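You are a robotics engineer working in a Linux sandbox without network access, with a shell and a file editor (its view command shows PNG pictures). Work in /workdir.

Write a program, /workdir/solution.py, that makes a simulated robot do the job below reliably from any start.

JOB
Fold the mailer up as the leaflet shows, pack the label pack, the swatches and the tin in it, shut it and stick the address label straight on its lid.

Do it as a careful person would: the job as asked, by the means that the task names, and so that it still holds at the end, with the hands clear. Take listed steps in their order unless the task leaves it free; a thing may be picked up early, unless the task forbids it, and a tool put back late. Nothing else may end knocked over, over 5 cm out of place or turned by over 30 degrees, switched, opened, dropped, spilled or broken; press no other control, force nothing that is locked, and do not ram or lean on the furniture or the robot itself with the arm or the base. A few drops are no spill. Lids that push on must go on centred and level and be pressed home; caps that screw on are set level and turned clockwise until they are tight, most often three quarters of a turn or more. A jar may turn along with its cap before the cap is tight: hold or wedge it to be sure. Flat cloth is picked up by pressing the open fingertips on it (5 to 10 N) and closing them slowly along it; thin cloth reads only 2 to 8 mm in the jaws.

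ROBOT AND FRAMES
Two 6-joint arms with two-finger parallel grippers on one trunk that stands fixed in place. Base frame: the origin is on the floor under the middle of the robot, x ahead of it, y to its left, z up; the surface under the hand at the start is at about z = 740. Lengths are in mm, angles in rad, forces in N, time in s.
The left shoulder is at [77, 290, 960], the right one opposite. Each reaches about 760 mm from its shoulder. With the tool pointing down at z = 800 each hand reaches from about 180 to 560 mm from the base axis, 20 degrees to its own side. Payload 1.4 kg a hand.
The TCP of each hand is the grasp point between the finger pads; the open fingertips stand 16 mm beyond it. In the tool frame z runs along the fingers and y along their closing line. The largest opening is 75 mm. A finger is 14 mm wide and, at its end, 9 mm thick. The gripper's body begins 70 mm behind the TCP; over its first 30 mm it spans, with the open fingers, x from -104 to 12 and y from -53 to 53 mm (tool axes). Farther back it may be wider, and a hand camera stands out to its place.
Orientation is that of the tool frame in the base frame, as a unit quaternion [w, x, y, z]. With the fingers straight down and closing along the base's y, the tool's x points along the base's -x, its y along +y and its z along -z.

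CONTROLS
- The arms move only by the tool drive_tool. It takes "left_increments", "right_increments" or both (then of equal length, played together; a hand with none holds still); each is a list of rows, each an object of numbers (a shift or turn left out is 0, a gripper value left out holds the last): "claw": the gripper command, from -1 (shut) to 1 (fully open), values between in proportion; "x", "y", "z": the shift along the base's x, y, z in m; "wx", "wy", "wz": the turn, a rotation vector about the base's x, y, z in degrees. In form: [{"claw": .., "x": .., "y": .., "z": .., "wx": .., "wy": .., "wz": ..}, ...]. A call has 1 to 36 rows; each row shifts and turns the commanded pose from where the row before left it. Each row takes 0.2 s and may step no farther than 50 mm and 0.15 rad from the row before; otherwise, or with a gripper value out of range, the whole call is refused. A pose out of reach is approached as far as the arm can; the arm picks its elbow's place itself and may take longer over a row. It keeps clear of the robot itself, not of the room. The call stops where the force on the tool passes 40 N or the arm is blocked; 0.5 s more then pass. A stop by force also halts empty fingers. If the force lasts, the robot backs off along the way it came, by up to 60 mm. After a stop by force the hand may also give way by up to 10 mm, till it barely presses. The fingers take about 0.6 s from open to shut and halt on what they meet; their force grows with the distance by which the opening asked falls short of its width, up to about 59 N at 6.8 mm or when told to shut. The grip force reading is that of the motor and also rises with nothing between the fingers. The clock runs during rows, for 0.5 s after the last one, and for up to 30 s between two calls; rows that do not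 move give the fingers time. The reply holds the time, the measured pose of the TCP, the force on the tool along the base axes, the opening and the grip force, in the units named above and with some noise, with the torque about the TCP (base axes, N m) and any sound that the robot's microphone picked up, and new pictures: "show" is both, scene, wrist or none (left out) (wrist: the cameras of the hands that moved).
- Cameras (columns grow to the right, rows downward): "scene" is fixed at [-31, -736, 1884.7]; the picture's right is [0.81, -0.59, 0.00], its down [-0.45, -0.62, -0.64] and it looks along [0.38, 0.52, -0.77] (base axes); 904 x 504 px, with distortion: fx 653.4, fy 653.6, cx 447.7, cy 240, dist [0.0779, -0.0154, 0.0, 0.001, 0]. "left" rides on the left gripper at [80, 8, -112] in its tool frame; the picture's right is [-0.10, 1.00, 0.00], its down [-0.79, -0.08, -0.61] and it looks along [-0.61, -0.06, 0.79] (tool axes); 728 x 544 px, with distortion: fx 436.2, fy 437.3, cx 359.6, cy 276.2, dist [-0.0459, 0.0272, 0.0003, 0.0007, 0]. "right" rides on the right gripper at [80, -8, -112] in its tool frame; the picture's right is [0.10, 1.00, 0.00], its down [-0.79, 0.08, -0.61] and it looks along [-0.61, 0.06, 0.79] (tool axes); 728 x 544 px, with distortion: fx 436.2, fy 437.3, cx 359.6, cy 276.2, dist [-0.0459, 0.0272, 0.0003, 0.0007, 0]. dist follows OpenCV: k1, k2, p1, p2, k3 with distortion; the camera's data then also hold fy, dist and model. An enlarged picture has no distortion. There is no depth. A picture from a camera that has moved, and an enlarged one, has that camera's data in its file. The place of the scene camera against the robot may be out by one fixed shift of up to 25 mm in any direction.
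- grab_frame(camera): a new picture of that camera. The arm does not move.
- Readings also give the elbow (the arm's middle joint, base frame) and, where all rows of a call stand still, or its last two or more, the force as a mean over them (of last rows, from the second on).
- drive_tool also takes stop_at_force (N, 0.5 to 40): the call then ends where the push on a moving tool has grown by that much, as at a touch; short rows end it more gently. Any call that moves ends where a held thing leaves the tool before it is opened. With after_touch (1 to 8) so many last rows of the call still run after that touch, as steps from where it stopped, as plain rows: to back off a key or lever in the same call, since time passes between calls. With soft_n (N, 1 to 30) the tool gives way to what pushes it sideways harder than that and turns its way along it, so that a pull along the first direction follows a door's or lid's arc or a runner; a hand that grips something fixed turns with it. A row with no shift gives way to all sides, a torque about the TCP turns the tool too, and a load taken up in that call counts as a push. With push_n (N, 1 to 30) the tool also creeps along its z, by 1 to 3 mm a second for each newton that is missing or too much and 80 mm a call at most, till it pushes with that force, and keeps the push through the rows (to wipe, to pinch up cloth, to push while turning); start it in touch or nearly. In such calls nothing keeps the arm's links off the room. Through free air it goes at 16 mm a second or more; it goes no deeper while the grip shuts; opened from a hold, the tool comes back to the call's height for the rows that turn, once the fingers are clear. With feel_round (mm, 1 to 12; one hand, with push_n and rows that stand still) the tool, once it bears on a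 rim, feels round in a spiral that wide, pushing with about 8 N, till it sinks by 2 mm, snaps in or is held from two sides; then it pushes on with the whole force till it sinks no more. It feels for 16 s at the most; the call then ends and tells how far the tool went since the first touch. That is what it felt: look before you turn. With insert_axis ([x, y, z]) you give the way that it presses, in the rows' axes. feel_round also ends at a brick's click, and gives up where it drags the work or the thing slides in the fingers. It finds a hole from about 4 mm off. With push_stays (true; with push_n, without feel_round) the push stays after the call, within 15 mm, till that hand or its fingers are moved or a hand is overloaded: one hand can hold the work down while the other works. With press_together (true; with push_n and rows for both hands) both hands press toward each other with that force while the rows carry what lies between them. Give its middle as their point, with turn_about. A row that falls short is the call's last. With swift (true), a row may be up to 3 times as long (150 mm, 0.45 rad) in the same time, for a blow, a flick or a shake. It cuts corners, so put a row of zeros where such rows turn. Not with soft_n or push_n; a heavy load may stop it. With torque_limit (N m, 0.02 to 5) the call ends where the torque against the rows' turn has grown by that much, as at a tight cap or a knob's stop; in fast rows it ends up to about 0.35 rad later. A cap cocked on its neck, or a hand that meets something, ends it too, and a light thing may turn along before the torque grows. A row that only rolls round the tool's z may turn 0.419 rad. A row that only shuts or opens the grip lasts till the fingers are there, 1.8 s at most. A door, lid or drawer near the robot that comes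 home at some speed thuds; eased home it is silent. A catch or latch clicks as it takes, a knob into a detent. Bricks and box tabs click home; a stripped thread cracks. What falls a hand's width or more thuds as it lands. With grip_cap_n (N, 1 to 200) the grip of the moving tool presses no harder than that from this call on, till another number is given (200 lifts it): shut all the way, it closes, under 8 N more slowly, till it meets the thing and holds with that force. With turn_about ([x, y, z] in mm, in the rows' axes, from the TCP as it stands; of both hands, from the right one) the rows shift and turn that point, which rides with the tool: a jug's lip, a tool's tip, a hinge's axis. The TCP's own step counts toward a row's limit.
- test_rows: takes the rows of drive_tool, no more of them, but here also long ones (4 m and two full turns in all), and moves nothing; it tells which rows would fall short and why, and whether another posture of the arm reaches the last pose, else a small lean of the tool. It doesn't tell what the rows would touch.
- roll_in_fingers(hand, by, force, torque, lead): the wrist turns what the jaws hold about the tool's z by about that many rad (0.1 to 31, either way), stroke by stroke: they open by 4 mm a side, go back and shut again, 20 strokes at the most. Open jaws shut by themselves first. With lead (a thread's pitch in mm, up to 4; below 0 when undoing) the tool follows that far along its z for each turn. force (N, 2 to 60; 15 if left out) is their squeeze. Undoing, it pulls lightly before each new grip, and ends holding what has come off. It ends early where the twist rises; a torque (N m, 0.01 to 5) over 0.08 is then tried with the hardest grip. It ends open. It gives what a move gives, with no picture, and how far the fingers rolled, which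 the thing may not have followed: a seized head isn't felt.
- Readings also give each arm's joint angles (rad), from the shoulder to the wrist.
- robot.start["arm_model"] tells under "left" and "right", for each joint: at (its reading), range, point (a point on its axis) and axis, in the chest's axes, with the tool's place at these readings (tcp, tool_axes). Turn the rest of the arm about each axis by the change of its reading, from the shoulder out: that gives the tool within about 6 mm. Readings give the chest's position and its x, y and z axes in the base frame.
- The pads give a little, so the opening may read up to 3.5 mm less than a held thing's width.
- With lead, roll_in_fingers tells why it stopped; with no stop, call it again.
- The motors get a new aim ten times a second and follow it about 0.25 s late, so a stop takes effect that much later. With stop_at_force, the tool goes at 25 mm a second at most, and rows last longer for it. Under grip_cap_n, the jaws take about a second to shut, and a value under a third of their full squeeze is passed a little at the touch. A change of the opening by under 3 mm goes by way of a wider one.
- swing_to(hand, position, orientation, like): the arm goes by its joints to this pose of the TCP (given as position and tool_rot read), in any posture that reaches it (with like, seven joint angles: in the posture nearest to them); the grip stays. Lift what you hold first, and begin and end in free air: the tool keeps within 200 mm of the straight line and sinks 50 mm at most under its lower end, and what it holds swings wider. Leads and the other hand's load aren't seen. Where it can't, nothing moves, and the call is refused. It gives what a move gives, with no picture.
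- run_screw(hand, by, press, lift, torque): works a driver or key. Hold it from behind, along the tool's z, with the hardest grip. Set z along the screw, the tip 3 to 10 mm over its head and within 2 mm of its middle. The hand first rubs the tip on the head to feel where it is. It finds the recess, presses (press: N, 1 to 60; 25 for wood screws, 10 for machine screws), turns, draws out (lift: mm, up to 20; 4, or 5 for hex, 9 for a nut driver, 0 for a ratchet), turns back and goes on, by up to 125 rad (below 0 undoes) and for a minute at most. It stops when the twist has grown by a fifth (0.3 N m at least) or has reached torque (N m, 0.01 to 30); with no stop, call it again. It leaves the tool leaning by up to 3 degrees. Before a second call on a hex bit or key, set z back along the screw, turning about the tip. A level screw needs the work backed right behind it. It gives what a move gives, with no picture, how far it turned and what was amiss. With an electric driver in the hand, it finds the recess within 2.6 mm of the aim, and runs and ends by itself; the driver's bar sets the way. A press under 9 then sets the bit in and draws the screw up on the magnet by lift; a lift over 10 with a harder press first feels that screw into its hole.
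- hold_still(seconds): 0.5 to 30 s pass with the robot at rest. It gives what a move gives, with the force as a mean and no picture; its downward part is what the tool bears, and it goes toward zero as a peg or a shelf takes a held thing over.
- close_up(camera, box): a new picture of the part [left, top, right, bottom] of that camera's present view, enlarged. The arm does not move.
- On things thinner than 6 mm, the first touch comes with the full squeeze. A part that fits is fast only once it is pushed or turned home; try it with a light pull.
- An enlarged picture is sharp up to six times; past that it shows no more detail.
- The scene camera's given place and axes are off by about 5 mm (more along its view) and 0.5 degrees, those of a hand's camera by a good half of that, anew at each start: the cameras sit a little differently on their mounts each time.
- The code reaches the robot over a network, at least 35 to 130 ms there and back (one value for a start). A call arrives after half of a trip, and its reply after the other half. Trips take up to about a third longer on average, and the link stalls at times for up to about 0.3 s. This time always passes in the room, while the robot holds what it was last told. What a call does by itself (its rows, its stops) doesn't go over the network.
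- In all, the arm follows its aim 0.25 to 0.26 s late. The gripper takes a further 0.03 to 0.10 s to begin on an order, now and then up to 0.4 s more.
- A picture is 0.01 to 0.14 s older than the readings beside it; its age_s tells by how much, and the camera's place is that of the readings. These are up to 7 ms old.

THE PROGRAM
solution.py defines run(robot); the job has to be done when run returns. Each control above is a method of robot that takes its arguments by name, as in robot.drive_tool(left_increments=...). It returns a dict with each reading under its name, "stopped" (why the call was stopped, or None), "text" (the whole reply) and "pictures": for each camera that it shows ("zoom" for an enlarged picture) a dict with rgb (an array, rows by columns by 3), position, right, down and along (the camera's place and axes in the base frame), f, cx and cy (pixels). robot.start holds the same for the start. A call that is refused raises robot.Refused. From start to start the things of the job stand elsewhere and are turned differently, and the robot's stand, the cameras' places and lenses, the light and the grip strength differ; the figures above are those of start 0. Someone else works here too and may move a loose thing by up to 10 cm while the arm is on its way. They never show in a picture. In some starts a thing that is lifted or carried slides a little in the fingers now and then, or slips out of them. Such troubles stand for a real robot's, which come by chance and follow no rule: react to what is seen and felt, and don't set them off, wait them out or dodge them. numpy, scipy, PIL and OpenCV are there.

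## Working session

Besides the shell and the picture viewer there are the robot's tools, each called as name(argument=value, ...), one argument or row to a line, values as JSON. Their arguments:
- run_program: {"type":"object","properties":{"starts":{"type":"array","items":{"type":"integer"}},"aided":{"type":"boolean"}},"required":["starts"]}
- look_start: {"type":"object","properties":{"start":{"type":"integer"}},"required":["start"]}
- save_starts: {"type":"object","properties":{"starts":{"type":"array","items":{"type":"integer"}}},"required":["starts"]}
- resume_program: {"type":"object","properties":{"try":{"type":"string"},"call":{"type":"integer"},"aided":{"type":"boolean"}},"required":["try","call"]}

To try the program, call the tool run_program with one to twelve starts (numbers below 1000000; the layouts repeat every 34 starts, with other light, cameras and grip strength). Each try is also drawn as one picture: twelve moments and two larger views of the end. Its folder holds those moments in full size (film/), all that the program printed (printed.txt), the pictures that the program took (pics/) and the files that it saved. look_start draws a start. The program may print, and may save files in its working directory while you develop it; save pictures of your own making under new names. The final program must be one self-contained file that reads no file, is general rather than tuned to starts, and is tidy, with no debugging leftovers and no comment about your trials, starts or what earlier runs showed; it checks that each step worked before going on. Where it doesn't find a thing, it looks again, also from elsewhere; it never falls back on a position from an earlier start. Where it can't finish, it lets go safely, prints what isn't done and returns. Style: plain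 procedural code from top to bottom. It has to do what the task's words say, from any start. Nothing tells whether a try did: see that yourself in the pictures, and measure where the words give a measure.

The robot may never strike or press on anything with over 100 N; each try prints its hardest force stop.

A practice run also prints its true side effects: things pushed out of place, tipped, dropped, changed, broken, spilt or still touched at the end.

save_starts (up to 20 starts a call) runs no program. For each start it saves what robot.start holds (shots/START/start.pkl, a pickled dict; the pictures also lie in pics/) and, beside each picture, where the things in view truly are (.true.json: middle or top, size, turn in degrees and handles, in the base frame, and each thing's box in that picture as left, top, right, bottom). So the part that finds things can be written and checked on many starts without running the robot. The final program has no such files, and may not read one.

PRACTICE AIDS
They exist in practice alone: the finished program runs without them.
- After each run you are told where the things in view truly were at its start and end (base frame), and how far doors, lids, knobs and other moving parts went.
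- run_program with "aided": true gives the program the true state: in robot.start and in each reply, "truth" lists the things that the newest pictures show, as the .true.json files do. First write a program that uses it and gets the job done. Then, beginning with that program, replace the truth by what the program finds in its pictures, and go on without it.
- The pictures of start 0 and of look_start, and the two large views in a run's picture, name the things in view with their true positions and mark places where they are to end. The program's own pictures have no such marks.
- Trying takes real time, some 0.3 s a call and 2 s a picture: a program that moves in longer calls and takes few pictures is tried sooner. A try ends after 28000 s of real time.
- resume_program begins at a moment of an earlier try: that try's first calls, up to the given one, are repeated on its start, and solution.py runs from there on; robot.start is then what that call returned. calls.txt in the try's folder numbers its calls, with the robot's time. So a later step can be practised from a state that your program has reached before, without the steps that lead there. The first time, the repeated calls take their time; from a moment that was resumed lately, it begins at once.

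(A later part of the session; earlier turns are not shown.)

```bash
cd /workdir && ls && wc -l src/* && cat src/x12.py && cat src/d_fold.py
```

```text
__pycache__
l2
last
lg
mk
pics
runs
shots
solution.py
src
start0
tools
v
  337 src/a_core.py
   47 src/b_card.py
  179 src/b_vis.py
  120 src/c_act.py
  289 src/d_fold.py
  106 src/dev.py
   30 src/e1.py
   16 src/e2.py
   41 src/kin0.py
   48 src/vis0.py
   22 src/x1.py
   33 src/x10.py
   42 src/x11.py
   18 src/x12.py
   16 src/x2.py
   12 src/x3.py
   17 src/x4.py
   15 src/x5.py
   17 src/x6.py
   33 src/x7.py
    9 src/x8.py
   26 src/x9.py
    9 src/z_wrap.py
 1482 total
def run(robot):
    job=RESUME(robot,'/workdir/runs/050_start7/ck_c2.pkl',279); L,R=job.arms
    L.opening=0
    if not DRY: observe(job)
    move(job,L,point(L.goal,push=-7*Z))
    arm=R;side=1
    path = side_path(job, side)
    approach_edge(job, arm, path[0].pose, side * X, 0)
    move(job, arm, path[:-1], speed=70, grip_cap_n=200)
    let_go(job,L)
    move(job,L,job.box@hand((-50,-10,100),5,(-32,0,0)))
    def way(z, opening=None, press=0):
        return placed(job, hand((side * 95, 25, z), 90, -54 * Y), opening, -press * Z)
    arm.touch = np.array([0, 0, -70.0])
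    for z, press, w in ((22, 6, 20), (16, 14, 20), (16, 22, 20), (16, 28, 20), (16, 28, 16), (16, 28, 12.5), (16, 28, 9)):
        move(job, arm, way(z, w, press), speed=25)
        ZOOM(job,f'{z}_{press}_{w}',L,(92,0,40),75); ST(job,f'{z}_{press}_{w}',arm)
        if job.clicks: break
# ---------------------------------------------------------------- folding

CREASE = 0.03
OUTER, TOP, INNER = 63.0, 6.8, 60.1


def arm_at(job, side):
    """The arm on that side of the mailer, when its front wall faces the robot."""
    return job.arms[side > 0]


def direction(out, angle):
    return np.asarray(out, float) * np.cos(np.radians(angle)) + Z * np.sin(np.radians(angle))


def toward_robot(job, along):
    return along * (1 if (job.box[:3, :3] @ along)[0] < 0 else -1)


def placed(job, pose, opening=None, push=(0, 0, 0), speed=None):
    """A waypoint given in the mailer's frame."""
    return point(job.box @ pose, opening, job.box[:3, :3] @ np.asarray(push, float), speed)


def spring(length, angle, rest=0.0):
    """The torque with which a crease of this length resists being folded on from its rest."""
    return CREASE * length * min(angle - rest, 7 + 0.44 * (angle - min(rest, 0)))


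def hold_down(job, arm, place, heading, lean, opening=75, force=20):
    pose = job.box @ hand(place, heading, lean)
    pose = on_table(pose, opening, CARD + 1)
    go_above(job, arm, pose, opening, 90)
    press_down(job, force, arm, pose)


def hold_base(job, side):
    hold_down(job, arm_at(job, side), (side * 54, 24, 0), 90 + side * 90, side * 30 * X, 42, 22)


def pinch_up(job, arm, edge, out, heading, span=66, angle=35, force=22):
    """Raise a flap that lies flat: one finger presses behind its crease, the other takes its edge."""
    out, across = np.asarray(out, float), np.cross(out, Z)
    inner = -np.sign(hand((0, 0, 0), heading)[:3, 1] @ out)

    def plan(lean):
        pose = hand(edge - out * span / 2, heading, toward_robot(job, across) * lean)
        pose = on_table(job.box @ turn(across, -3, edge) @ pose, span + 10, 1)
        pivot = carry(pose, (0, inner * (span / 2 + 3), TIP))
        return [pose, turn(job.box[:3, :3] @ across, angle + 3, pivot) @ pose]

    pose = within_reach(arm, plan)[0]
    go_above(job, arm, pose, min(75, span + 10), 70)
    move(job, arm, [shift(z=25) @ pose, point(shift(z=9) @ pose, speed=40)], within=2, grip_cap_n=13)
    move(job, arm, [point(pose, speed=18), point(pose, push=-3 * Z), point(pose, push=-12 * Z)])
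    arm.touch = np.array([0, inner * span / 2, TIP])
    move(job, arm, [point(pose, push=-12 * Z), point(pose, 0, push=-12 * Z)])
    arm.touch = np.array([0, inner * (arm.width / 2 + 6), TIP])
    raised = turn(job.box[:3, :3] @ across, angle, carry(pose, arm.touch)) @ pose
    move(job, arm, [point(pose, push=-force * Z), point(raised, push=-force * Z)], speed=150)

    move(job, arm, [point(raised, 75, push=-7 * Z), point(raised), shift(z=70) @ raised], grip_cap_n=200)
    arm.touch = TIP * Z


def approach_edge(job, arm, pose, out, opening):
    """Come down beside a raised flap's edge without touching the table."""
    before = shift(*job.box[:3, :3] @ out * 12) @ pose
    go_above(job, arm, before, opening, 70)
    move(job, arm, point(shift(z=12) @ before, speed=80), within=2)
    move(job, arm, point(before, speed=25), within=2)


def lay_over(job, arm, hinge, out, size, heading, start, end, binding=0.0, lean=30):
    """Take a raised flap by its edge with the shut fingers and lay it over, so that it springs back upright.
    Past 135 degrees it may take `binding` newtons more for each degree."""
    length, width = size
    out, across = np.asarray(out, float), np.cross(out, Z)
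    axis = direction(out, 90 - lean)
    lifting = np.linspace(start, 95 - lean, 5) if start < 85 - lean else np.array([start - 8])
    angles = np.r_[lifting, np.linspace(lifting[-1], end, 7)[1:]]

    def plan(aside):
        upright = turn(across, -lean) @ hand((0, 0, 0), heading, toward_robot(job, across) * aside)
        corners = carry(upright, [(x, y, TIP) for x in (-7, 7) for y in (-6.5, 6.5)])
        rim = corners[np.argsort(corners @ direction(out, 180 - lean))[2:]].mean(0)
        bite = min(13, (length * np.sin(np.radians(start)) - 5 - rim[2] + corners[:, 2].min()) / axis[2])
        path = []
        for angle in angles:
            along, normal = direction(out, angle), direction(out, angle + 90)
            depth = np.interp(angle, [min(start, 40), 75 - lean, 95 - lean, 125 - lean], [bite, bite - 3.5, bite - 3, 12])
            place = along * length - axis * depth if angle < 90 - lean else along * (length - depth)
            corner = rim if angle < 90 else corners[np.argmax(corners @ normal)]
            pose = shift(*(hinge + place - normal * CARD / 2 - corner + across * (corner @ across))) @ upright
            push = spring(width, max(angle, start), start) / (length - 12) + binding * max(0, angle - 135)
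            path.append(placed(job, pose, push=normal * push))
        return path

    def reached():
        corners = carry(inverse(job.box) @ arm.pose, [(x, y, TIP) for x in (-7, 7) for y in (-6.5, 6.5)]) - hinge
        return np.degrees(np.arctan2(corners[:, 2], corners @ out)
                          + CARD / 2 / np.hypot(corners[:, 2], corners @ out)).max()

    path = within_reach(arm, plan)
    approach_edge(job, arm, path[0].pose, out, 0)
    move(job, arm, path[:-6], speed=50)

    move(job, arm, path[-6:], speed=70)
    MARK(job,f'over{reached():.0f}',arm)
    for _ in range(4):
        if reached() > end - 2 or np.linalg.norm(arm.force) > 27:
            break
        move(job, arm, point(arm.goal, push=arm.push + 3.5 * unit(arm.push)))
        MARK(job,f'more{reached():.0f}',arm)
    away = shift(*job.box[:3, :3] @ out * 20 + Z * 70) @ path[-5].pose
    move(job, arm, [point(way.pose, push=way.push / 3) for way in path[:-6:-1]] + [away])


def raise_front(job):
    left, right = job.arms
    for _ in range(4):
        if job.angles["front"] > 17:
            break
        pinch_up(job, right, np.array([-50, -121.6, 0]), -Y, 0)
        observe(job)
    for end in (160, 163, 165):
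        swing(job, right, rest_pose(right))
        hold_down(job, left, (-45, 26, 0), -90, 36 * Y, force=22)
        lay_over(job, right, np.array([62, -59, CARD / 2]), -Y, (62.6, 190), 0, job.angles["front"], end, 0.35)
        let_up(job, left)
        swing(job, right, rest_pose(right))
        observe(job)
        if job.angles["front"] > 84:
            break


def grip_front(job, arm, side):
    """Hold the front wall upright, and the mailer on the table by it."""
    def grip(angle):
        return job.box @ panel_pose("front", {"front": angle}) @ inverse(
            panel_pose("front", {"front": 90})) @ hand((side * 45, -59, 38), 90 + side * 90, side * 28 * X)

    pose = grip(job.angles["front"])
    go_above(job, arm, pose, 45, 70)
    move(job, arm, point(pose, speed=60), within=2.5)
    move(job, arm, point(pose, 0), grip_cap_n=200)
    move(job, arm, [grip(89), point(grip(89), push=-5 * Z), point(grip(89), push=-10 * Z)])


def let_go(job, arm, opening=40):
    move(job, arm, [point(arm.goal, push=arm.push / 3), point(arm.goal)])
    move(job, arm, [point(arm.goal, opening), point(arm.goal), shift(z=75) @ arm.goal], grip_cap_n=200)


def carry_box(job, goal):
    """Take the upright front wall between the fingers and slide the mailer to another place."""
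    arm = job.arms[0]
    turn_by = wrap(yaw_of(goal) - yaw_of(job.box))
    grip = inverse(goal) @ within_reach(arm, lambda lean: [
        place @ hand((-30, -59, 40), 0, -lean * X) for place in (job.box, goal)])[1]
    go_above(job, arm, job.box @ grip, 45, 70)
    move(job, arm, point(job.box @ grip, speed=60), within=2.5)
    move(job, arm, point(job.box @ grip, 0), grip_cap_n=200)
    start, end = carry(job.box, (0, 25, 0)), carry(goal, (0, 25, 0))
    places = [flat(*(start + (end - start) * part)[:2], yaw_of(job.box) + turn_by * part) @ shift(y=-25)
              for part in np.linspace(0, 1, 7)[1:]]
    move(job, arm, [shift(z=1) @ place @ grip for place in places], within=3)
    move(job, arm, [point(goal @ grip, 40), point(goal @ grip), shift(z=70) @ goal @ grip])
    job.box = goal
    observe(job)


def prefold_back_ear(job, side):
    arm, other, name = arm_at(job, side), arm_at(job, -side), ("back ear", side)
    swing(job, other, rest_pose(other))
    for _ in range(4):
        if job.angles[name] > 19:
            break
        pinch_up(job, arm, np.array([side * 149.3, 85, 0]), side * X, 90, span=60)
        observe(job)
    swing(job, arm, rest_pose(arm))
    hold_base(job, -side)
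    lay_over(job, arm, np.array([side * 95, 85, CARD / 2]), side * X, (54.3, 58), 90, job.angles[name], 165)
    let_up(job, other)
    observe(job)


def prefold_front_ear(job, side):
    """Push the ear round its upright crease with one finger, then squeeze it against the wall."""
    arm, other = arm_at(job, side), arm_at(job, -side)
    start = job.angles["front ear", side]

    def way(angle, radius, opening):
        along = np.array([side * np.cos(np.radians(angle)), np.sin(np.radians(angle)), 0])
        edge = np.array([side * 95, -59, 16]) + along * radius
        middle = edge + side * 7 * X - Y * (opening / 2 + np.interp(angle, [60, 120], [10, -1]))
        return placed(job, hand(middle, 90 + side * 90, side * 41 * X), opening)

    path = [way(min(start, 0) - 35, 45, 0), way(min(start, 0), 37, 0), way(0, 42, 0), way(30, 41, 0), way(50, 39, 0),
            way(52, 38, 20), way(54, 38, 40), way(56, 38, 60), way(80, 38, 60), way(105, 37, 60), way(130, 36, 60)]
    squeezed = hand((side * 72, -57, 16), 90 + side * 90, side * 41 * X)
    grip_front(job, other, -side)
    go_above(job, arm, path[0].pose, 0, 80)
    move(job, arm, point(path[0].pose, speed=70), within=3)
    move(job, arm, path[1:5], speed=70)
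    MARK(job,'50',arm)
    move(job, arm, path[5:], speed=70)
    MARK(job,'130',arm)
    move(job, arm, [placed(job, shift(y=-8) @ squeezed, 44), placed(job, shift(y=-2) @ squeezed, 28),
                    placed(job, squeezed, 14), placed(job, squeezed, 6), placed(job, squeezed)])
    MARK(job,'squeezed',arm)
    move(job, arm, [placed(job, shift(y=-2) @ squeezed, 28), path[-1], path[-2], path[-3], path[-4],
                    shift(z=80) @ path[-4].pose])
    let_go(job, other)
    observe(job)


def raise_back(job):
    """Swing the back wall up by its ears, hand over hand. The left hand keeps hold of it."""
    holder = None
    for side, start, end in ((-1, job.angles["back"], 34), (1, 31, 64), (-1, 61, 91)):
        arm = arm_at(job, side)

        def plan(lean):
            wall = panel_pose("back", {"back": start})
            grip = inverse(wall) @ hand(carry(wall, (side * 95, 99, 36)), 90, -lean * Y, (0, 0, TIP - 9))
            poses = [panel_pose("back", {"back": angle}) @ grip for angle in np.linspace(start, end, 4)]
            return [placed(job, shift(z=55) @ poses[0])] + [placed(job, pose, push=-7 * Z) for pose in poses]

        path = within_reach(arm, plan, (13, 17, 21, 25))
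        go_above(job, arm, path[1].pose, 45, 55)
        move(job, arm, point(path[1].pose, speed=60), within=2)
        move(job, arm, point(path[1].pose, 0), grip_cap_n=200)
        move(job, arm, point(path[1].pose, push=-4 * Z))
        if holder:
            let_go(job, holder)
            swing(job, holder, rest_pose(holder))
        move(job, arm, path[2:], speed=110)
        MARK(job,end,arm)
        holder = arm
    observe(job)


def side_path(job, side):
    out = side * X
    start = job.angles["top", side] + job.angles["inner", side]
    bite = min(15, INNER * np.sin(np.radians(start)) - 7)

    def way(outer, top, inner, depth, opening, tilt, aside, press):
        total = outer + top + inner
        hinge = (98.3 * out + CARD / 2 * Z + OUTER * direction(out, outer) + TOP * direction(out, outer + top))
        if total < 90 - tilt:
            tip = hinge + direction(out, total) * INNER - direction(out, 90 - tilt) * depth
        else:
            tip = hinge + direction(out, total) * (INNER - depth)
        corner = 7 * np.sin(np.radians(aside)) * max(0, -np.cos(np.radians(total + tilt)))
        tip = tip + direction(out, total - 90) * (CARD / 2 + corner)
        back = np.interp(total + tilt, [165, 195], [6.5, 0])
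        pose = turn(np.cross(Z, out), tilt) @ hand((0, 0, 0), 90, -aside * Y)
        pose = shift(*tip + direction(out, -tilt) * (back + opening / 2) + 21 * Y) @ pose
        return placed(job, pose, opening, -press * Z)

    return [way(*stage) for stage in (
        (0, 0, start, bite, 0, 25, 10, 0), (6, 6, 32, bite - 1, 0, 25, 10, 0), (20, 10, 44, 17, 0, 25, 15, 0),
        (42, 11, 54, 21, 0, 25, 22, 0), (58, 11, 62, 24, 40, 25, 26, 0), (64, 11, 76, 25, 66, 28, 28, 0),
        (65, 11, 88, 25, 62, 43, 30, 0), (67, 11, 93, 25, 39, 43, 30, 1), (80, 11, 95, 24, 39, 32, 34, 1),
        (90, 11, 100, 23, 39, 20, 37, 2), (90, 12, 118, 22, 35, 10, 39, 3), (90, 14, 134, 20, 28, 4, 42, 3),
        (90, 35, 130, 18, 19, 0, 48, 3), (90, 55, 123, 18, 12, 0, 53, 3))]


def roll_side(job, side):
    """Lift a side flap by its edge, roll it over the ears and squeeze it till its tabs take."""
    arm = arm_at(job, side)
    path = side_path(job, side)
    approach_edge(job, arm, path[0].pose, side * X, 0)
    for a,b in((0,4),(4,6),(6,7),(7,8),(8,10),(10,12),(12,14)):
        move(job, arm, path[a:b], speed=70, grip_cap_n=200)
        MARK(job,b,arm)
    def way(z, opening=None, press=0):
        return placed(job, hand((side * 95, 23, z), 90, -53 * Y), opening, -press * Z)
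    arm.touch = np.array([0, 0, -70.0])
    for z, press, w in ((20, 8, 12), (15, 15, 12), (15, 22, 12), (15, 22, 8.5), (15, 28, 8.5)):
        move(job, arm, way(z, w, press), speed=25)
        MARK(job,f'{z}_{press}_{w}',arm)
        if job.clicks: break
    move(job, arm, way(15, 45 if job.clicks else 0, 8), speed=25)
    arm.touch = TIP * Z
    job.clicks=0
    observe(job)
```

```bash
cd /workdir && cat src/a_core.py src/b_card.py
```

```text
import re
from types import SimpleNamespace

import cv2
import numpy as np
from scipy.optimize import least_squares
from scipy.spatial.transform import Rotation

# Lengths are in mm and forces in N. Angles given by hand are in degrees.
TABLE = 740.0
CARD = 3.0
HANDS = ("left", "right")
X, Y, Z = np.eye(3)


class Trouble(Exception):
    """A step that cannot be finished."""


class Stopped(Trouble):
    """A move that the robot broke off."""


# ---------------------------------------------------------------- geometry

def rotation(vector):
    return cv2.Rodrigues(np.asarray(vector, float))[0]


def rotation_vector(matrix):
    return Rotation.from_matrix(matrix).as_rotvec()


def frame(matrix=np.eye(3), point=(0, 0, 0)):
    result = np.eye(4)
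    result[:3, :3] = matrix
    result[:3, 3] = point
    return result


def shift(x=0.0, y=0.0, z=0.0):
    return frame(point=(x, y, z))


def turn(axis, degrees, point=(0, 0, 0)):
    matrix = rotation(unit(axis) * np.radians(degrees))
    return frame(matrix, np.asarray(point, float) - matrix @ point)


def flat(x, y, yaw, z=TABLE):
    return shift(x, y, z) @ turn(Z, yaw)


def yaw_of(pose):
    return np.degrees(np.arctan2(pose[1, 0], pose[0, 0]))


def wrap(degrees):
    return (degrees + 180) % 360 - 180


def unit(vector):
    return np.asarray(vector, float) / np.linalg.norm(vector)


def inverse(pose):
    return frame(pose[:3, :3].T, -pose[:3, :3].T @ pose[:3, 3])


def carry(pose, points):
    return np.asarray(points, float) @ pose[:3, :3].T + pose[:3, 3]


def difference(goal, pose):
    return np.r_[goal[:3, 3] - pose[:3, 3], rotation_vector(goal[:3, :3] @ pose[:3, :3].T)]


def between(first, second, part):
    step = difference(second, first) * part
    return frame(rotation(step[3:]) @ first[:3, :3], first[:3, 3] + step[:3])


# ---------------------------------------------------------------- arms

JOINTS = [0, 1, 3, 4, 5, 6]
TIP = 16.0
STIFFNESS = np.array([80, 80, 80, 10, 10, 10.0])
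PLAY = np.array([3.5, 2.0, 1.3, 3.0, 4.2, 4.0]) / 1000
FRICTION = np.array([[5, 26, 17, 22, 15, 18], [5, 22, 16, 22, 15, 18]]) / 1000
SAG = np.array([0, 0.6, 4.0, 4.5, 6.0, 0]) / 1000
ERROR_SPREAD = np.array([0.02, 0.02, 0.025, 0.035, 0.035, 0.06] + [0.008] * 3 + [4.0] * 3
                        + [0.005] * 3 + [3.0] * 3)


def make_arm(start, name):
    model = start["arm_model"][name]
    chest = np.array([0, 0, round(start["chest position"][2])])
    axes = np.array(model["axis"])[JOINTS]
    arm = SimpleNamespace(
        name=name, side=1 if name == "left" else -1,
        zero=np.array(model["at"])[JOINTS], limits=np.array(model["range"])[JOINTS],
        points=np.array(model["point"])[JOINTS] + chest,
        axes=axes / np.linalg.norm(axes, axis=1)[:, None],
        tool=frame(Rotation.from_matrix(np.array(model["tool_axes"]).T).as_matrix(),
                   np.array(model["tcp"]) + chest),
        error=np.zeros(18), lag=np.zeros(6), friction=FRICTION.copy(), opening=75.0,
        push=np.zeros(3), touch=TIP * Z)
    arm.joints = arm.zero.copy()
    arm.lens = inverse(read_pose(start, name)) @ camera_pose(start["pictures"][name])
    return arm


def read_pose(reply, name):
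    w, x, y, z = reply[name + "_tool_rot"]
    return frame(Rotation.from_quat([x, y, z, w]).as_matrix(), reply[name + "_position"])


def chain(arm, joints):
    """The tool's pose by the robot's own model, with each joint's axis and a point on it."""
    matrix, offset = np.eye(3), np.zeros(3)
    axes, points = np.empty((6, 3)), np.empty((6, 3))
    for i in range(6):
        axes[i], points[i] = matrix @ arm.axes[i], matrix @ arm.points[i] + offset
        matrix = matrix @ rotation(arm.axes[i] * (joints[i] - arm.zero[i]))
        offset = points[i] - matrix @ arm.points[i]
    return frame(matrix, offset) @ arm.tool, axes, points


def jacobian(pose, axes, points):
    return np.vstack([np.cross(axes, pose[:3, 3] - points).T, axes.T])


def weight_torques(pose, axes, points):
    middles = np.array([points[0], (points[1] + points[2]) / 2, (points[2] + points[3]) / 2,
                        points[4], points[4], (2 * points[5] + pose[:3, 3]) / 3])
    weights = np.array([0, 1.3, 1.0, 0.8, 0, 0.8]) * 9.8e-3
    levers = (np.cumsum((middles * weights[:, None])[::-1], 0)[::-1]
              - points * np.cumsum(weights[::-1])[::-1, None])
    return axes[:, 1] * levers[:, 0] - axes[:, 0] * levers[:, 1]


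def true_pose(arm, joints, lag, error=None):
    """Where the tool really is: the motors' angles with offsets, play and sag, on a leaning base."""
    error = arm.error if error is None else error
    bent = joints + error[:6] - PLAY * lag + SAG * weight_torques(*chain(arm, joints))
    lean = rotation(error[6:9])
    return frame(lean, arm.points[0] - lean @ arm.points[0] + error[9:12]) @ chain(arm, bent)[0]


def solve(arm, goal, seed, lag=None):
    """Joint angles for a pose (by the true model if lag is given) and how far they fall short."""
    scale = np.array([1, 1, 1, 200, 200, 200.0])
    joints = np.array(seed, float)
    for _ in range(40):
        links = chain(arm, joints)
        miss = difference(goal, links[0] if lag is None else true_pose(arm, joints, lag)) * scale
        if np.abs(miss).max() < 0.05:
            break
        slope = jacobian(*links) * scale[:, None]
        step = np.linalg.solve(slope.T @ slope + 9 * np.eye(6), slope.T @ miss)
        joints = np.clip(joints + step * min(1, 0.4 / (np.abs(step).max() + 1e-9)), *arm.limits.T)
    return joints, np.linalg.norm(miss)


def take_readings(job, reply):
    job.reply = reply
    for arm in job.arms:
        if arm.name + "_position" in reply:
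            before = arm.joints
            arm.joints = solve(arm, read_pose(reply, arm.name),
                               np.array(reply[arm.name + "_joint angles"])[JOINTS])[0]
            arm.moved = arm.joints - before
            arm.width = reply[arm.name + "_width"]
            arm.force = np.array(reply[arm.name + "_wrist_force"])
            arm.pose = true_pose(arm, arm.joints, arm.lag)


def reset_command(job, arm):
    """Set the arm's commanded pose to where it stands, so that the command is known."""
    pose = chain(arm, arm.joints)[0]
    x, y, z, w = Rotation.from_matrix(pose[:3, :3]).as_quat()
    arm.command = arm.joints.copy()
    take_readings(job, job.robot.swing_to(hand=arm.name, position=pose[:3, 3].tolist(),
                                          orientation=[float(w), float(x), float(y), float(z)]))


def take_over(job, arm):
    reset_command(job, arm)
    arm.aim, arm.goal, arm.push, arm.touch = arm.command.copy(), arm.pose, np.zeros(3), TIP * Z


def point(pose, opening=None, push=None, speed=None):
    """A waypoint: the tool's pose, the opening, the force to press with and the speed to it."""
    return SimpleNamespace(pose=pose, opening=opening, push=push, speed=speed)


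def plan_steps(arms, paths, speed):
    """Cut the arms' paths into rows of equal number: (pose, opening, push) for each."""
    states = [(arm.goal, arm.opening, arm.push) for arm in arms]
    steps = [[] for _ in arms]
    for stage in range(max(len(path) for path in paths)):
        goals, count = [], 1
        for (pose, opening, push), path in zip(states, paths):
            way = path[stage] if stage < len(path) else point(pose, push=push)
            way = way if isinstance(way, SimpleNamespace) else point(way)
            goal = (way.pose, opening if way.opening is None else way.opening,
                    np.zeros(3) if way.push is None else np.asarray(way.push, float))
            gap = difference(goal[0], pose)
            length = max(np.linalg.norm(gap[:3]), 260 * np.linalg.norm(gap[3:]))
            count = max(count, int(np.ceil(length / (0.2 * (way.speed or speed)) - 0.05)))
            goals.append(goal)
        for rows, state, goal in zip(steps, states, goals):
            for part in np.arange(1, count + 1) / count:
                rows.append((between(state[0], goal[0], part), goal[1], state[2] + (goal[2] - state[2]) * part))
        states = goals
    return steps


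def joint_commands(arm, steps):
    """Commands that lead each joint by its friction, and by the torque for the wanted push."""
    commands = []
    for pose, opening, push in steps:
        joints, short = solve(arm, pose, arm.aim, arm.lag)
        if short > 6:
            raise Trouble(f"the {arm.name} hand cannot reach {np.round(pose[:3, 3])}")
        arm.lag = np.clip(arm.lag + (joints - arm.aim) / 0.003, -1, 1)
        arm.aim = solve(arm, pose, joints, arm.lag)[0]
        arm.goal, arm.opening, arm.push = pose, opening, push
        commands.append((np.clip(arm.aim + lead_of(arm), *arm.limits.T), opening))
    return commands


def lead_of(arm):
    pose, axes, points = chain(arm, arm.aim)
    torque = np.cross(axes, carry(pose, arm.touch) - points) @ arm.push / 1000
    return arm.lag * np.where(arm.lag > 0, arm.friction[1], arm.friction[0]) + torque / STIFFNESS


def rows_for(arms, stages):
    """Rows of drive_tool for each arm, and for each row the stage that it belongs to."""
    rows, owners = [[] for _ in arms], []
    starts = [chain(arm, arm.command)[0] for arm in arms]
    for number, stage in enumerate(stages):
        ends = [chain(arm, joints)[0] for arm, (joints, _) in zip(arms, stage)]
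        gaps = [difference(end, start) for end, start in zip(ends, starts)]
        count = int(max(max(np.linalg.norm(gap[:3]) / 49, np.linalg.norm(gap[3:]) / 0.148) for gap in gaps)) + 1
        if len(owners) + count > 36:
            break
        for own, gap, (_, opening) in zip(rows, gaps, stage):
            values = np.r_[gap[:3] / 1000, np.degrees(gap[3:])] / count
            row = dict(zip(("x", "y", "z", "wx", "wy", "wz"), values.tolist()))
            own += [dict(row, claw=float(np.clip(opening / 37.5 - 1, -1, 1)))] * count
        owners += [number] * count
        starts = ends
    return rows, owners


def send(job, arms, commands, **options):
    """Play joint commands. Card that is being folded may lose touch with the jaws, which breaks
    a call off; the move then goes on from there. A stop makes both arms drop their commands."""
    stages = list(zip(*commands))
    while stages:
        rows, owners = rows_for(arms, stages)
        reply = job.robot.drive_tool(**{arm.name + "_increments": own for arm, own in zip(arms, rows)}, **options)
        take_readings(job, reply)
        job.clicks += reply["text"].count("click")
        lost = re.search(r"row (\d+).*held thing left", reply["stopped"] or "")
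        if lost:
            idle = [arm for arm in job.arms if all(arm is not busy for busy in arms)]
            held = [(arm.command, arm.opening) for arm in idle]
            for arm in job.arms:
                reset_command(job, arm)
            stages = [(*stage, *held) for stage in stages[owners[int(lost.group(1)) - 1]:]]
            arms = [*arms, *idle]
        elif reply["stopped"] or "out of reach" in reply["text"]:
            for arm in job.arms:
                take_over(job, arm)
            raise Stopped("the arm was stopped: " + (reply["stopped"] or "it could not go on"))
        else:
            for arm, (joints, _) in zip(arms, stages[owners[-1]]):
                arm.command = joints
            stages = stages[owners[-1] + 1:]


def move(job, *pairs, speed=120, within=None, **options):
    """Move arms along their paths together: move(job, arm, path, other arm, its path)."""
    arms = pairs[0::2]
    paths = [path if isinstance(path, list) else [path] for path in pairs[1::2]]
    steps = plan_steps(arms, paths, speed)
    send(job, arms, [joint_commands(arm, own) for arm, own in zip(arms, steps)], **options)
    for _ in range(4 if within else 0):
        off = [arm for arm in arms if not arm.push.any() and np.linalg.norm(arm.force) < 7
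               and np.linalg.norm(carry(arm.goal, TIP * Z) - carry(arm.pose, TIP * Z)) > within]
        if not off:
            break
        send(job, off, [[(trim(arm), arm.opening)] for arm in off])


def trim(arm):
    """A command that takes up what the joints still lack."""
    lack = arm.aim - arm.joints
    needed = np.abs(lack) > np.array([0.0012, 0.0012, 0.0015, 0.0025, 0.003, 0.006])
    onward = np.sign(lack) * arm.lag > 0.9
    band = np.where(lack > 0, arm.friction[1], arm.friction[0])
    command = np.where(onward, arm.command + lack, arm.aim + np.sign(lack) * band * 0.8)
    arm.lag = np.where(needed, np.sign(lack), arm.lag)
    arm.aim = solve(arm, arm.goal, arm.aim, arm.lag)[0]
    return np.clip(np.where(needed, command, 0.8 * arm.command + 0.2 * arm.joints), *arm.limits.T)


def swing(job, *pairs, speed=0.55):
    """Move arms by their joints through free air: swing(job, arm, pose, other arm, its pose)."""
    arms, goals = pairs[0::2], pairs[1::2]
    ends = [solve(arm, goal, posture(arm, goal), arm.lag)[0] for arm, goal in zip(arms, goals)]
    count = max(int(np.abs(end - arm.aim).max() / (0.2 * speed)) + 1 for arm, end in zip(arms, ends))
    paths = [[true_pose(arm, arm.aim + (end - arm.aim) * k / count, arm.lag) for k in range(1, count)] + [goal]
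             for arm, end, goal in zip(arms, ends, goals)]
    move(job, *(item for pair in zip(arms, paths) for item in pair), speed=400)


def posture(arm, goal):
    """A plain elbow-up posture to begin the search for a far pose from."""
    wrist = carry(goal, [-44, 0, -167]) - arm.points[0]
    heading = np.arctan2(wrist[1], wrist[0])
    roll = wrap(np.degrees(np.arctan2(-goal[0, 1], goal[1, 1]) - heading))
    return np.array([-arm.side * heading, 0.6, 1.5, 1.0, 1.57, np.radians(np.clip(roll, -110, 110)) * arm.side])


def hand(place, heading=0.0, lean=(0, 0, 0), grip=(0, 0, TIP)):
    """The tool's pose with its point `grip` at `place`. The fingers point down, the camera looks
    toward `heading`, and then the hand leans toward the direction of `lean` by its length in degrees."""
    pose = turn(Z, heading) @ frame(np.diag([-1.0, 1, -1]))
    if np.any(lean):
        pose = turn(np.cross(Z, lean), np.linalg.norm(lean)) @ pose
    return shift(*place) @ pose @ shift(*-np.asarray(grip, float))


# ---------------------------------------------------------------- the mailer

def mirrored(half):
    return half + [(-x, y) for x, y in half[::-1]]


def make_panels():
    """Each panel's parent, the way it points when flat, its crease's distance and its outline.
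    The mailer's x runs along its long side and its y toward the lid."""
    panels = {
        "base": (None, Y, 0, mirrored([(98.3, -59), (98.3, 59)])),
        "front": ("base", -Y, 59, mirrored([(0.1, -110.8), (5, -112.2), (9, -116.2), (11, -121.6),
                                            (95, -121.6), (95, -59)])),
        "back": ("base", Y, 59, mirrored([(95, 59), (95, 122)])),
        "lid": ("back", Y, 122, mirrored([(87.3, 122), (87.3, 236.4)])),
        "tuck": ("lid", Y, 236.4, mirrored([(82.2, 236.4), (82.2, 271.3), (80.5, 278.3), (75.5, 286.3),
                                            (68, 290.8), (60, 292.6)]))}
    ear = [(95, 62.2), (145.4, 62.2), (149.3, 66), (149.3, 103.7), (124.6, 117.5), (95, 119.8)]
    wing = [(87.3, 124.6), (95, 125.6), (104, 129.6), (114, 136.7), (122, 146.2), (132, 159.3),
            (140.4, 172.6), (140.4, 210.6), (87.3, 229.4)]
    inner = [(168.1, -55.8), (228.2, -53), (228.2, -42), (231, -40), (231, -22), (228.2, -20)]
    for side in (-1, 1):
        for name, parent, crease, outline in (
                ("front ear", "front", 95, [(x, -y) for x, y in ear[::-1]]),
                ("back ear", "back", 95, ear),
                ("wing", "lid", 87.3, wing),
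                ("outer", "base", 98.3, [(98.3, -59), (103, -60.2), (161.3, -60.2), (161.3, 60.2),
                                         (103, 60.2), (98.3, 59)]),
                ("top", ("outer", side), 161.3, [(161.3, -56), (168.1, -55.8), (168.1, 55.8), (161.3, 56)]),
                ("inner", ("top", side), 168.1, inner + [(x, -y) for x, y in inner[::-1]])):
            panels[name, side] = (parent, side * X, crease, [(side * x, y) for x, y in outline[::side]])
    return {name: SimpleNamespace(parent=parent, out=out, crease=crease, outline=np.array(outline, float))
            for name, (parent, out, crease, outline) in panels.items()}


PANELS = make_panels()


def panel_pose(name, angles):
    """How a panel has moved from where it lay in the flat blank, for these angles of the creases."""
    panel = PANELS[name]
    if panel.parent is None:
        return np.eye(4)
    fold = turn(np.cross(panel.out, Z), angles.get(name, 0), panel.out * panel.crease + Z * CARD / 2)
    return panel_pose(panel.parent, angles) @ fold
```

resume_program(
  try="runs/050_start7",
  call=279,
  aided=true,
)

```text
start 7: the program ran to its end; ended at 535 s after 22 calls; force stops 0; side effects: sample box right side is still touched; sample box right inner is still touched; picture: runs/056_start7/film.png
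truly, at the start (base frame, mm): mailer middle [362.0, -96.0, 741.0], turned -94.0 degrees; label pack middle [389.0, 230.0, 748.0], turned -74.0 degrees; mailer inside top [366.0, -96.0, 743.0], turned -94.0 degrees; address label middle [540.0, -438.0, 815.0], turned -63.0 degrees; mailer left front ear middle [282.0, 31.0, 741.0], turned to -0.0 degrees (shut 90.0, open 0.0); mailer right outer wall middle [353.0, -226.0, 741.0], turned to -0.0 degrees (shut 90.0, open 0.0); mailer right wall top middle [351.0, -260.0, 741.0], turned to 0.0 degrees (shut 90.0, open 0.0); mailer right front ear middle [265.0, -210.0, 741.0], turned to -0.0 degrees (shut 90.0, open 0.0); mailer left outer wall middle [372.0, 34.0, 741.0], turned to -0.0 degrees (shut 90.0, open 0.0); mailer right back ear middle [443.0, -223.0, 741.0], turned to 0.0 degrees (shut 90.0, open 0.0); mailer left wall top middle [374.0, 69.0, 741.0], turned to 0.0 degrees (shut 90.0, open 0.0); mailer right inner wall middle [348.0, -295.0, 741.0], turned to 0.0 degrees (shut 90.0, open 0.0); mailer left inner wall middle [377.0, 103.0, 741.0], turned to 0.0 degrees (shut 90.0, open 0.0); mailer front wall middle [272.0, -89.0, 741.0], turned to 0.0 degrees (shut 90.0, open 0.0); mailer back wall middle [453.0, -102.0, 741.0], turned to -0.0 degrees (shut 90.0, open 0.0); mailer left back ear middle [460.0, 19.0, 741.0], turned to 0.0 degrees (shut 90.0, open 0.0)
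truly, at the end (base frame, mm): mailer middle [385.0, -23.0, 741.0], turned -101.0 degrees; swatches middle [363.0, 394.0, 748.0], turned -22.0 degrees; tin middle [265.0, -374.0, 748.0], turned 79.0 degrees; address label middle [540.0, -438.0, 815.0], turned -63.0 degrees; mailer right inner wall middle [368.0, -107.0, 780.0], turned to 130.6 degrees (shut 90.0, open 0.0); mailer right outer wall middle [365.0, -119.0, 773.0], turned to 90.4 degrees (shut 90.0, open 0.0); mailer right wall top middle [366.0, -117.0, 807.0], turned to 32.6 degrees (shut 90.0, open 0.0); mailer right front ear middle [331.0, -109.0, 774.0], turned to 89.9 degrees (shut 90.0, open 0.0); mailer left front ear middle [369.0, 76.0, 774.0], turned to 91.8 degrees (shut 90.0, open 0.0); mailer left lid wing middle [472.0, 72.0, 862.0], turned to -0.7 degrees (shut 90.0, open 0.0); mailer left back ear middle [437.0, 63.0, 773.0], turned to 89.6 degrees (shut 90.0, open 0.0); mailer right lid wing middle [429.0, -145.0, 862.0], turned to -0.2 degrees (shut 90.0, open 0.0); mailer lid middle [450.0, -36.0, 862.0], turned to -1.2 degrees (shut 90.0, open 0.0); mailer back wall middle [444.0, -35.0, 773.0], turned to 86.7 degrees (shut 90.0, open 0.0); mailer front wall middle [324.0, -11.0, 773.0], turned to 85.5 degrees (shut 90.0, open 0.0); mailer left outer wall middle [410.0, 104.0, 742.0], turned to 0.2 degrees (shut 90.0, open 0.0)
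truly, parts that move: mailer left front ear turns from 90 (shut) to 0 (open) degrees: -0 at the start, -0 to 91.8 on the way, 91.8 at the end; mailer right outer wall turns from 90 (shut) to 0 (open) degrees: -0 at the start, -0 to 90.4 on the way, 90.4 at the end; mailer right wall top turns from 90 (shut) to 0 (open) degrees: 0 at the start, 0 to 32.6 on the way, 32.6 at the end; mailer right front ear turns from 90 (shut) to 0 (open) degrees: -0 at the start, -0 to 89.9 on the way, 89.9 at the end; mailer left outer wall turns from 90 (shut) to 0 (open) degrees: -0 at the start, -0 to 0.4 on the way, 0.2 at the end; mailer right back ear turns from 90 (shut) to 0 (open) degrees: 0 at the start, 0 to 90 on the way, 90 at the end; mailer left wall top turns from 90 (shut) to 0 (open) degrees: 0 at the start, 0 to 0.4 on the way, 0.4 at the end; mailer right inner wall turns from 90 (shut) to 0 (open) degrees: 0 at the start, 0 to 135.9 on the way, 130.6 at the end
```

```bash
cd /workdir && cat src/dev.py l2 lg mk tools/sheet.py
```

```text
import pickle, time, glob, os
np.set_printoptions(suppress=True, linewidth=220, precision=1)
class Spy:
    def __init__(s, robot, n=0):
        s.r=robot; s.n=n; s.start=robot.start; s.Refused=robot.Refused; s.truth={}; s.last=None; s.t=0; s.pic=0; s.seen=[]; s.fresh=False
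    def __getattr__(s, k):
        f=getattr(s.r,k)
        def g(**kw):
            s.n+=1; r=f(**kw); s.last=r; s.t=r.get('time',s.t); s.pic+=bool(r.get('pictures'))
            if r.get('truth') and r.get('pictures'): s.truth={**s.truth,**{t['name'].replace('mailer ',''):t for t in r['truth']}}; s.seen=[t['name'].replace('mailer ','') for t in r['truth']]; s.fresh=True
            for l in r['text'].split('\n'):
                if any(w in l for w in('click','thud','sound','crack','heard','short','stopped')) and not l.startswith('truth'): LOG('   ~',l[:200])
            return r
        return g
SPY=None; DRY=False
def LOG(*a):
    with open('log.txt','a') as f: print(f'[{SPY.n} {SPY.t:.0f}s]',*a,file=f)
SHORT={'front wall':'F','back wall':'B','lid':'L','tuck flap':'T'}
for s_,c_ in(('left','l'),('right','r')):
    for n_,k_ in(('front ear','fe'),('back ear','be'),('outer wall','O'),('wall top','P'),('inner wall','I'),('lid wing','W')): SHORT[s_+' '+n_]=c_+k_
def ANG(job=None):
    t=SPY.truth; o=' '.join(f"{k}{'=' if n in SPY.seen else '~'}{t[n]['now']:.0f}" for n,k in SHORT.items() if n in t and abs(t[n]['now'])>0.6)
    if 'mailer' in t: o+=f" box={[int(x) for x in t['mailer']['centre']]},{t['mailer']['yaw']:.0f},t{t['mailer']['tilt']}"
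    return o
def ST(job,tag,*arms):
    o=''
    for a in arms:
        I=inverse(job.box); p=carry(I@a.pose,TIP*Z); o+=f' {a.name[0]}:tip{p} err{p-carry(I@a.goal,TIP*Z)} F{I[:3,:3]@a.force} w{a.width:.0f}'
    LOG(tag,o,ANG() if getattr(SPY,'fresh',0) is True else ''); SPY.fresh=False
def SNAP(job,tag,cams=('scene',),at=(0,40,30),size=260):
    for c in cams:
        if c=='scene':
            p=job.scene; C=camera_pose(p); P=carry(job.box,at); uv=project(p,C,P); w=size*p['f']/np.linalg.norm(P-C[:3,3])
            b=[max(0,int(uv[0]-w)),max(0,int(uv[1]-w*.56)),min(903,int(uv[0]+w)),min(503,int(uv[1]+w*.56))]
            im=SPY.close_up(camera='scene',box=b)['pictures']['zoom']['rgb']
        else: im=SPY.grab_frame(camera=c)['pictures'][c]['rgb']
        im=im[:,:,::-1].copy(); cv2.putText(im,f'{SPY.n} {tag}',(5,28),0,1,(0,0,255),2); cv2.imwrite(f's{SPY.n:04d}_{tag}_{c}.jpg',im)
def SAVE(job,tag):
    r=job.robot; job.robot=None; rp=job.reply; job.reply=None
    pickle.dump((job,SPY.n),open(f'ck_{tag}.pkl','wb')); job.robot=r; job.reply=rp; LOG('CHECKPOINT',tag,'call',SPY.n)
def LOAD(robot,path):
    global SPY
    job,n=pickle.load(open(path,'rb')); SPY=job.robot=Spy(robot,n)
    job.clicks=0
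    for a in job.arms: a.__dict__.setdefault('touch',TIP*Z); a.friction=FRICTION.copy()
    return job
def NEW(robot):
    global SPY
    SPY=Spy(robot)
    job=SimpleNamespace(robot=SPY,arms=[make_arm(robot.start,n) for n in HANDS],sightings=[],placings=[],clicks=0,scene=robot.start['pictures']['scene'])
    take_readings(job,robot.start)
    return job
def TRUE(job):
    t=SPY.truth; m=t['mailer']; P=[];Q=[]
    loc={'front wall':(0,-59),'back wall':(0,59),'left outer wall':(-98.3,0),'right outer wall':(98.3,0)}
    return flat(*m['centre'][:2],m['yaw'])
def SEE(job,*arms):
    job.placings.append(np.array([*job.box[:2,3],yaw_of(job.box)]))
    ok=[note_blank(job,hand_view(job,a)) for a in arms]
    if not DRY: LOG('see',ok,calibrate(job),job.placings[-1],ANG())
_tr=take_readings
def take_readings(job,reply):
    _tr(job,reply)
    with open('rec.pkl','ab') as f:
        for a in job.arms:
            if hasattr(a,'command') and a.name+'_moment' in reply: pickle.dump((SPY.n,a.name,a.command.copy(),a.aim.copy(),a.joints.copy(),a.lag.copy(),a.push.copy(),a.force.copy(),np.array(reply[a.name+'_moment']),a.pose.copy()),f)
def RESUME(robot,path,n,box=None):
    job=LOAD(robot,path); SPY.n=n
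    if not DRY:
        take_readings(job,robot.start)
        for a in job.arms: a.push=np.zeros(3); take_over(job,a); a.opening=a.width
    if box: job.box=flat(*box)
    return job
def TBOX(job,off=(0,4,0.5)):
    m=SPY.truth.get('mailer')
    if m and not DRY: job.box=flat(m['centre'][0]+off[0],m['centre'][1]+off[1],m['yaw']+off[2])
    return job.box

TN={'front':'front wall','back':'back wall','lid':'lid','tuck':'tuck flap'}
for s_,w_ in((-1,'left'),(1,'right')):
    for k_,n_ in(('front ear','front ear'),('back ear','back ear'),('outer','outer wall'),('top','wall top'),('inner','inner wall'),('wing','lid wing')): TN[k_,s_]=w_+' '+n_
def TSTATE(job):
    if not hasattr(job,'angles'): job.angles={k:0. for k in TN}
    for k,n in TN.items():
        if n in SPY.truth: job.angles[k]=SPY.truth[n]['now']
    TBOX(job)
MARKS=True; PICS=()
def MARK(job,tag,*arms):
    if not MARKS: return
    if PICS: SNAP(job,str(tag).replace(' ',''),[a.name if c=='hand' else c for c in PICS for a in arms[:1]])
    else: SPY.grab_frame(camera='scene')
    ST(job,tag,*arms)
def tobserve(job):
    SPY.grab_frame(camera='scene'); LOG('==>',ANG()); TSTATE(job); SPY.fresh=False
    if DRY:
        for k in job.angles:
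            if job.angles[k]==0: job.angles[k]=22. if k=='front' or k[0]=='back ear' else -38. if k[0]=='front ear' else 9.
observe=tobserve
def look_at_blank(job):
    tobserve(job)
    if DRY: job.box=flat(CX,-40,0)
def ZOOM(job,tag,arm,at,size):
    p=SPY.grab_frame(camera=arm.name)['pictures'][arm.name]; C=arm.pose@lens_of(arm); P=carry(job.box,at); uv=project(p,C,P); w=size*p['f']/np.linalg.norm(P-C[:3,3])
    if DRY: return
    b=[max(0,int(uv[0]-w)),max(0,int(uv[1]-w*.75)),min(727,int(uv[0]+w)),min(543,int(uv[1]+w*.75))]
    im=SPY.close_up(camera=arm.name,box=b)['pictures']['zoom']['rgb'][:,:,::-1].copy(); cv2.putText(im,f'{SPY.n} {tag}',(5,28),0,1,(0,0,255),2); cv2.imwrite(f's{SPY.n:04d}_{tag}.jpg',im)
#!/bin/bash
cd /workdir; cat $(./last)/log.txt | sed -E 's/[a-zA-Z]+~-?[0-9]+ //g; s/[lr][fb]e=(89|90|91|92) //g; s/[lr]W=-?[0-2] //g; s/; the commanded pose is now the measured one//' | cut -c1-${2:-200} | tail -${1:-40}
#!/bin/bash
cd /workdir; cut -c1-${1:-200} $(./last)/log.txt; rm -f v/a.png; python3 tools/sheet.py ${2:-3} 2>/dev/null
#!/bin/bash
cd /workdir; (cat src/[a-w]_*.py 2>/dev/null; cat src/dev.py src/$1; echo; cat src/z_wrap.py) > solution.py
import sys,glob,cv2,numpy as np,os
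d=os.environ.get('D') or sorted(glob.glob('/workdir/runs/*/'))[-1]
pats=sys.argv[2:] or ['s0*.jpg','s1*.jpg'];cols=int(sys.argv[1]) if len(sys.argv)>1 else 3
fs=sorted(set(f for p in pats for f in glob.glob(os.path.join(d,p))));W=int(os.environ.get('W',1500))//cols;H=int(W*.66)
def fit(i):
    s=min(W/i.shape[1],H/i.shape[0]);i=cv2.resize(i,None,fx=s,fy=s,interpolation=cv2.INTER_AREA)[:H,:W];o=np.zeros((H,W,3),np.uint8);o[:i.shape[0],:i.shape[1]]=i;return o
ims=[fit(cv2.imread(f)) for f in fs]
while len(ims)%cols: ims.append(ims[0]*0)
cv2.imwrite('/workdir/v/a.png',np.vstack([np.hstack(ims[i:i+cols]) for i in range(0,len(ims),cols)]));print(len(fs))
```

```bash
cd /workdir && ./l2 && python3 tools/sheet.py 3
```

```text
[282 506s] ==> F=84 B=92 L=-12 lI=21 rbe=88 box=[381, -26, 743],-100,t1
[294 527s]    ~ stopped in row 3 (right hand): the held thing left the tool
[298 534s]    ~ left hand out of reach, approached as far as the arm can: row 17 (row 17: the arm would meet the other arm; short by 4.0 mm and 0.07 rad)
[300 535s] EXC Refused('it found no way there; nothing moved') [('run', 'move(job,L,job.box@hand((-50,-10,100),5,(-32,0,0))'), ('move', 'send(job, arms, [joint_commands(arm, own) for arm,'), ('send', 
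[301 535s] B=87 L=-1 rO=90 rP=33 rI=131 box=[385, -23, 741],-101,t0Traceback (most recent call last):
  File "/workdir/tools/sheet.py", line 9, in <module>
    cv2.imwrite('/workdir/v/a.png',np.vstack([np.hstack(ims[i:i+cols]) for i in range(0,len(ims),cols)]));print(len(fs))
                                   ~~~~~~~~~^^^^^^^^^^^^^^^^^^^^^^^^^^^^^^^^^^^^^^^^^^^^^^^^^^^^^^^^^^^^
    return _nx.concatenate(arrs, 0, dtype=dtype, casting=casting)
           ~~~~~~~~~~~~~~~^^^^^^^^^^^^^^^^^^^^^^^^^^^^^^^^^^^^^^^
ValueError: need at least one array to concatenate
```

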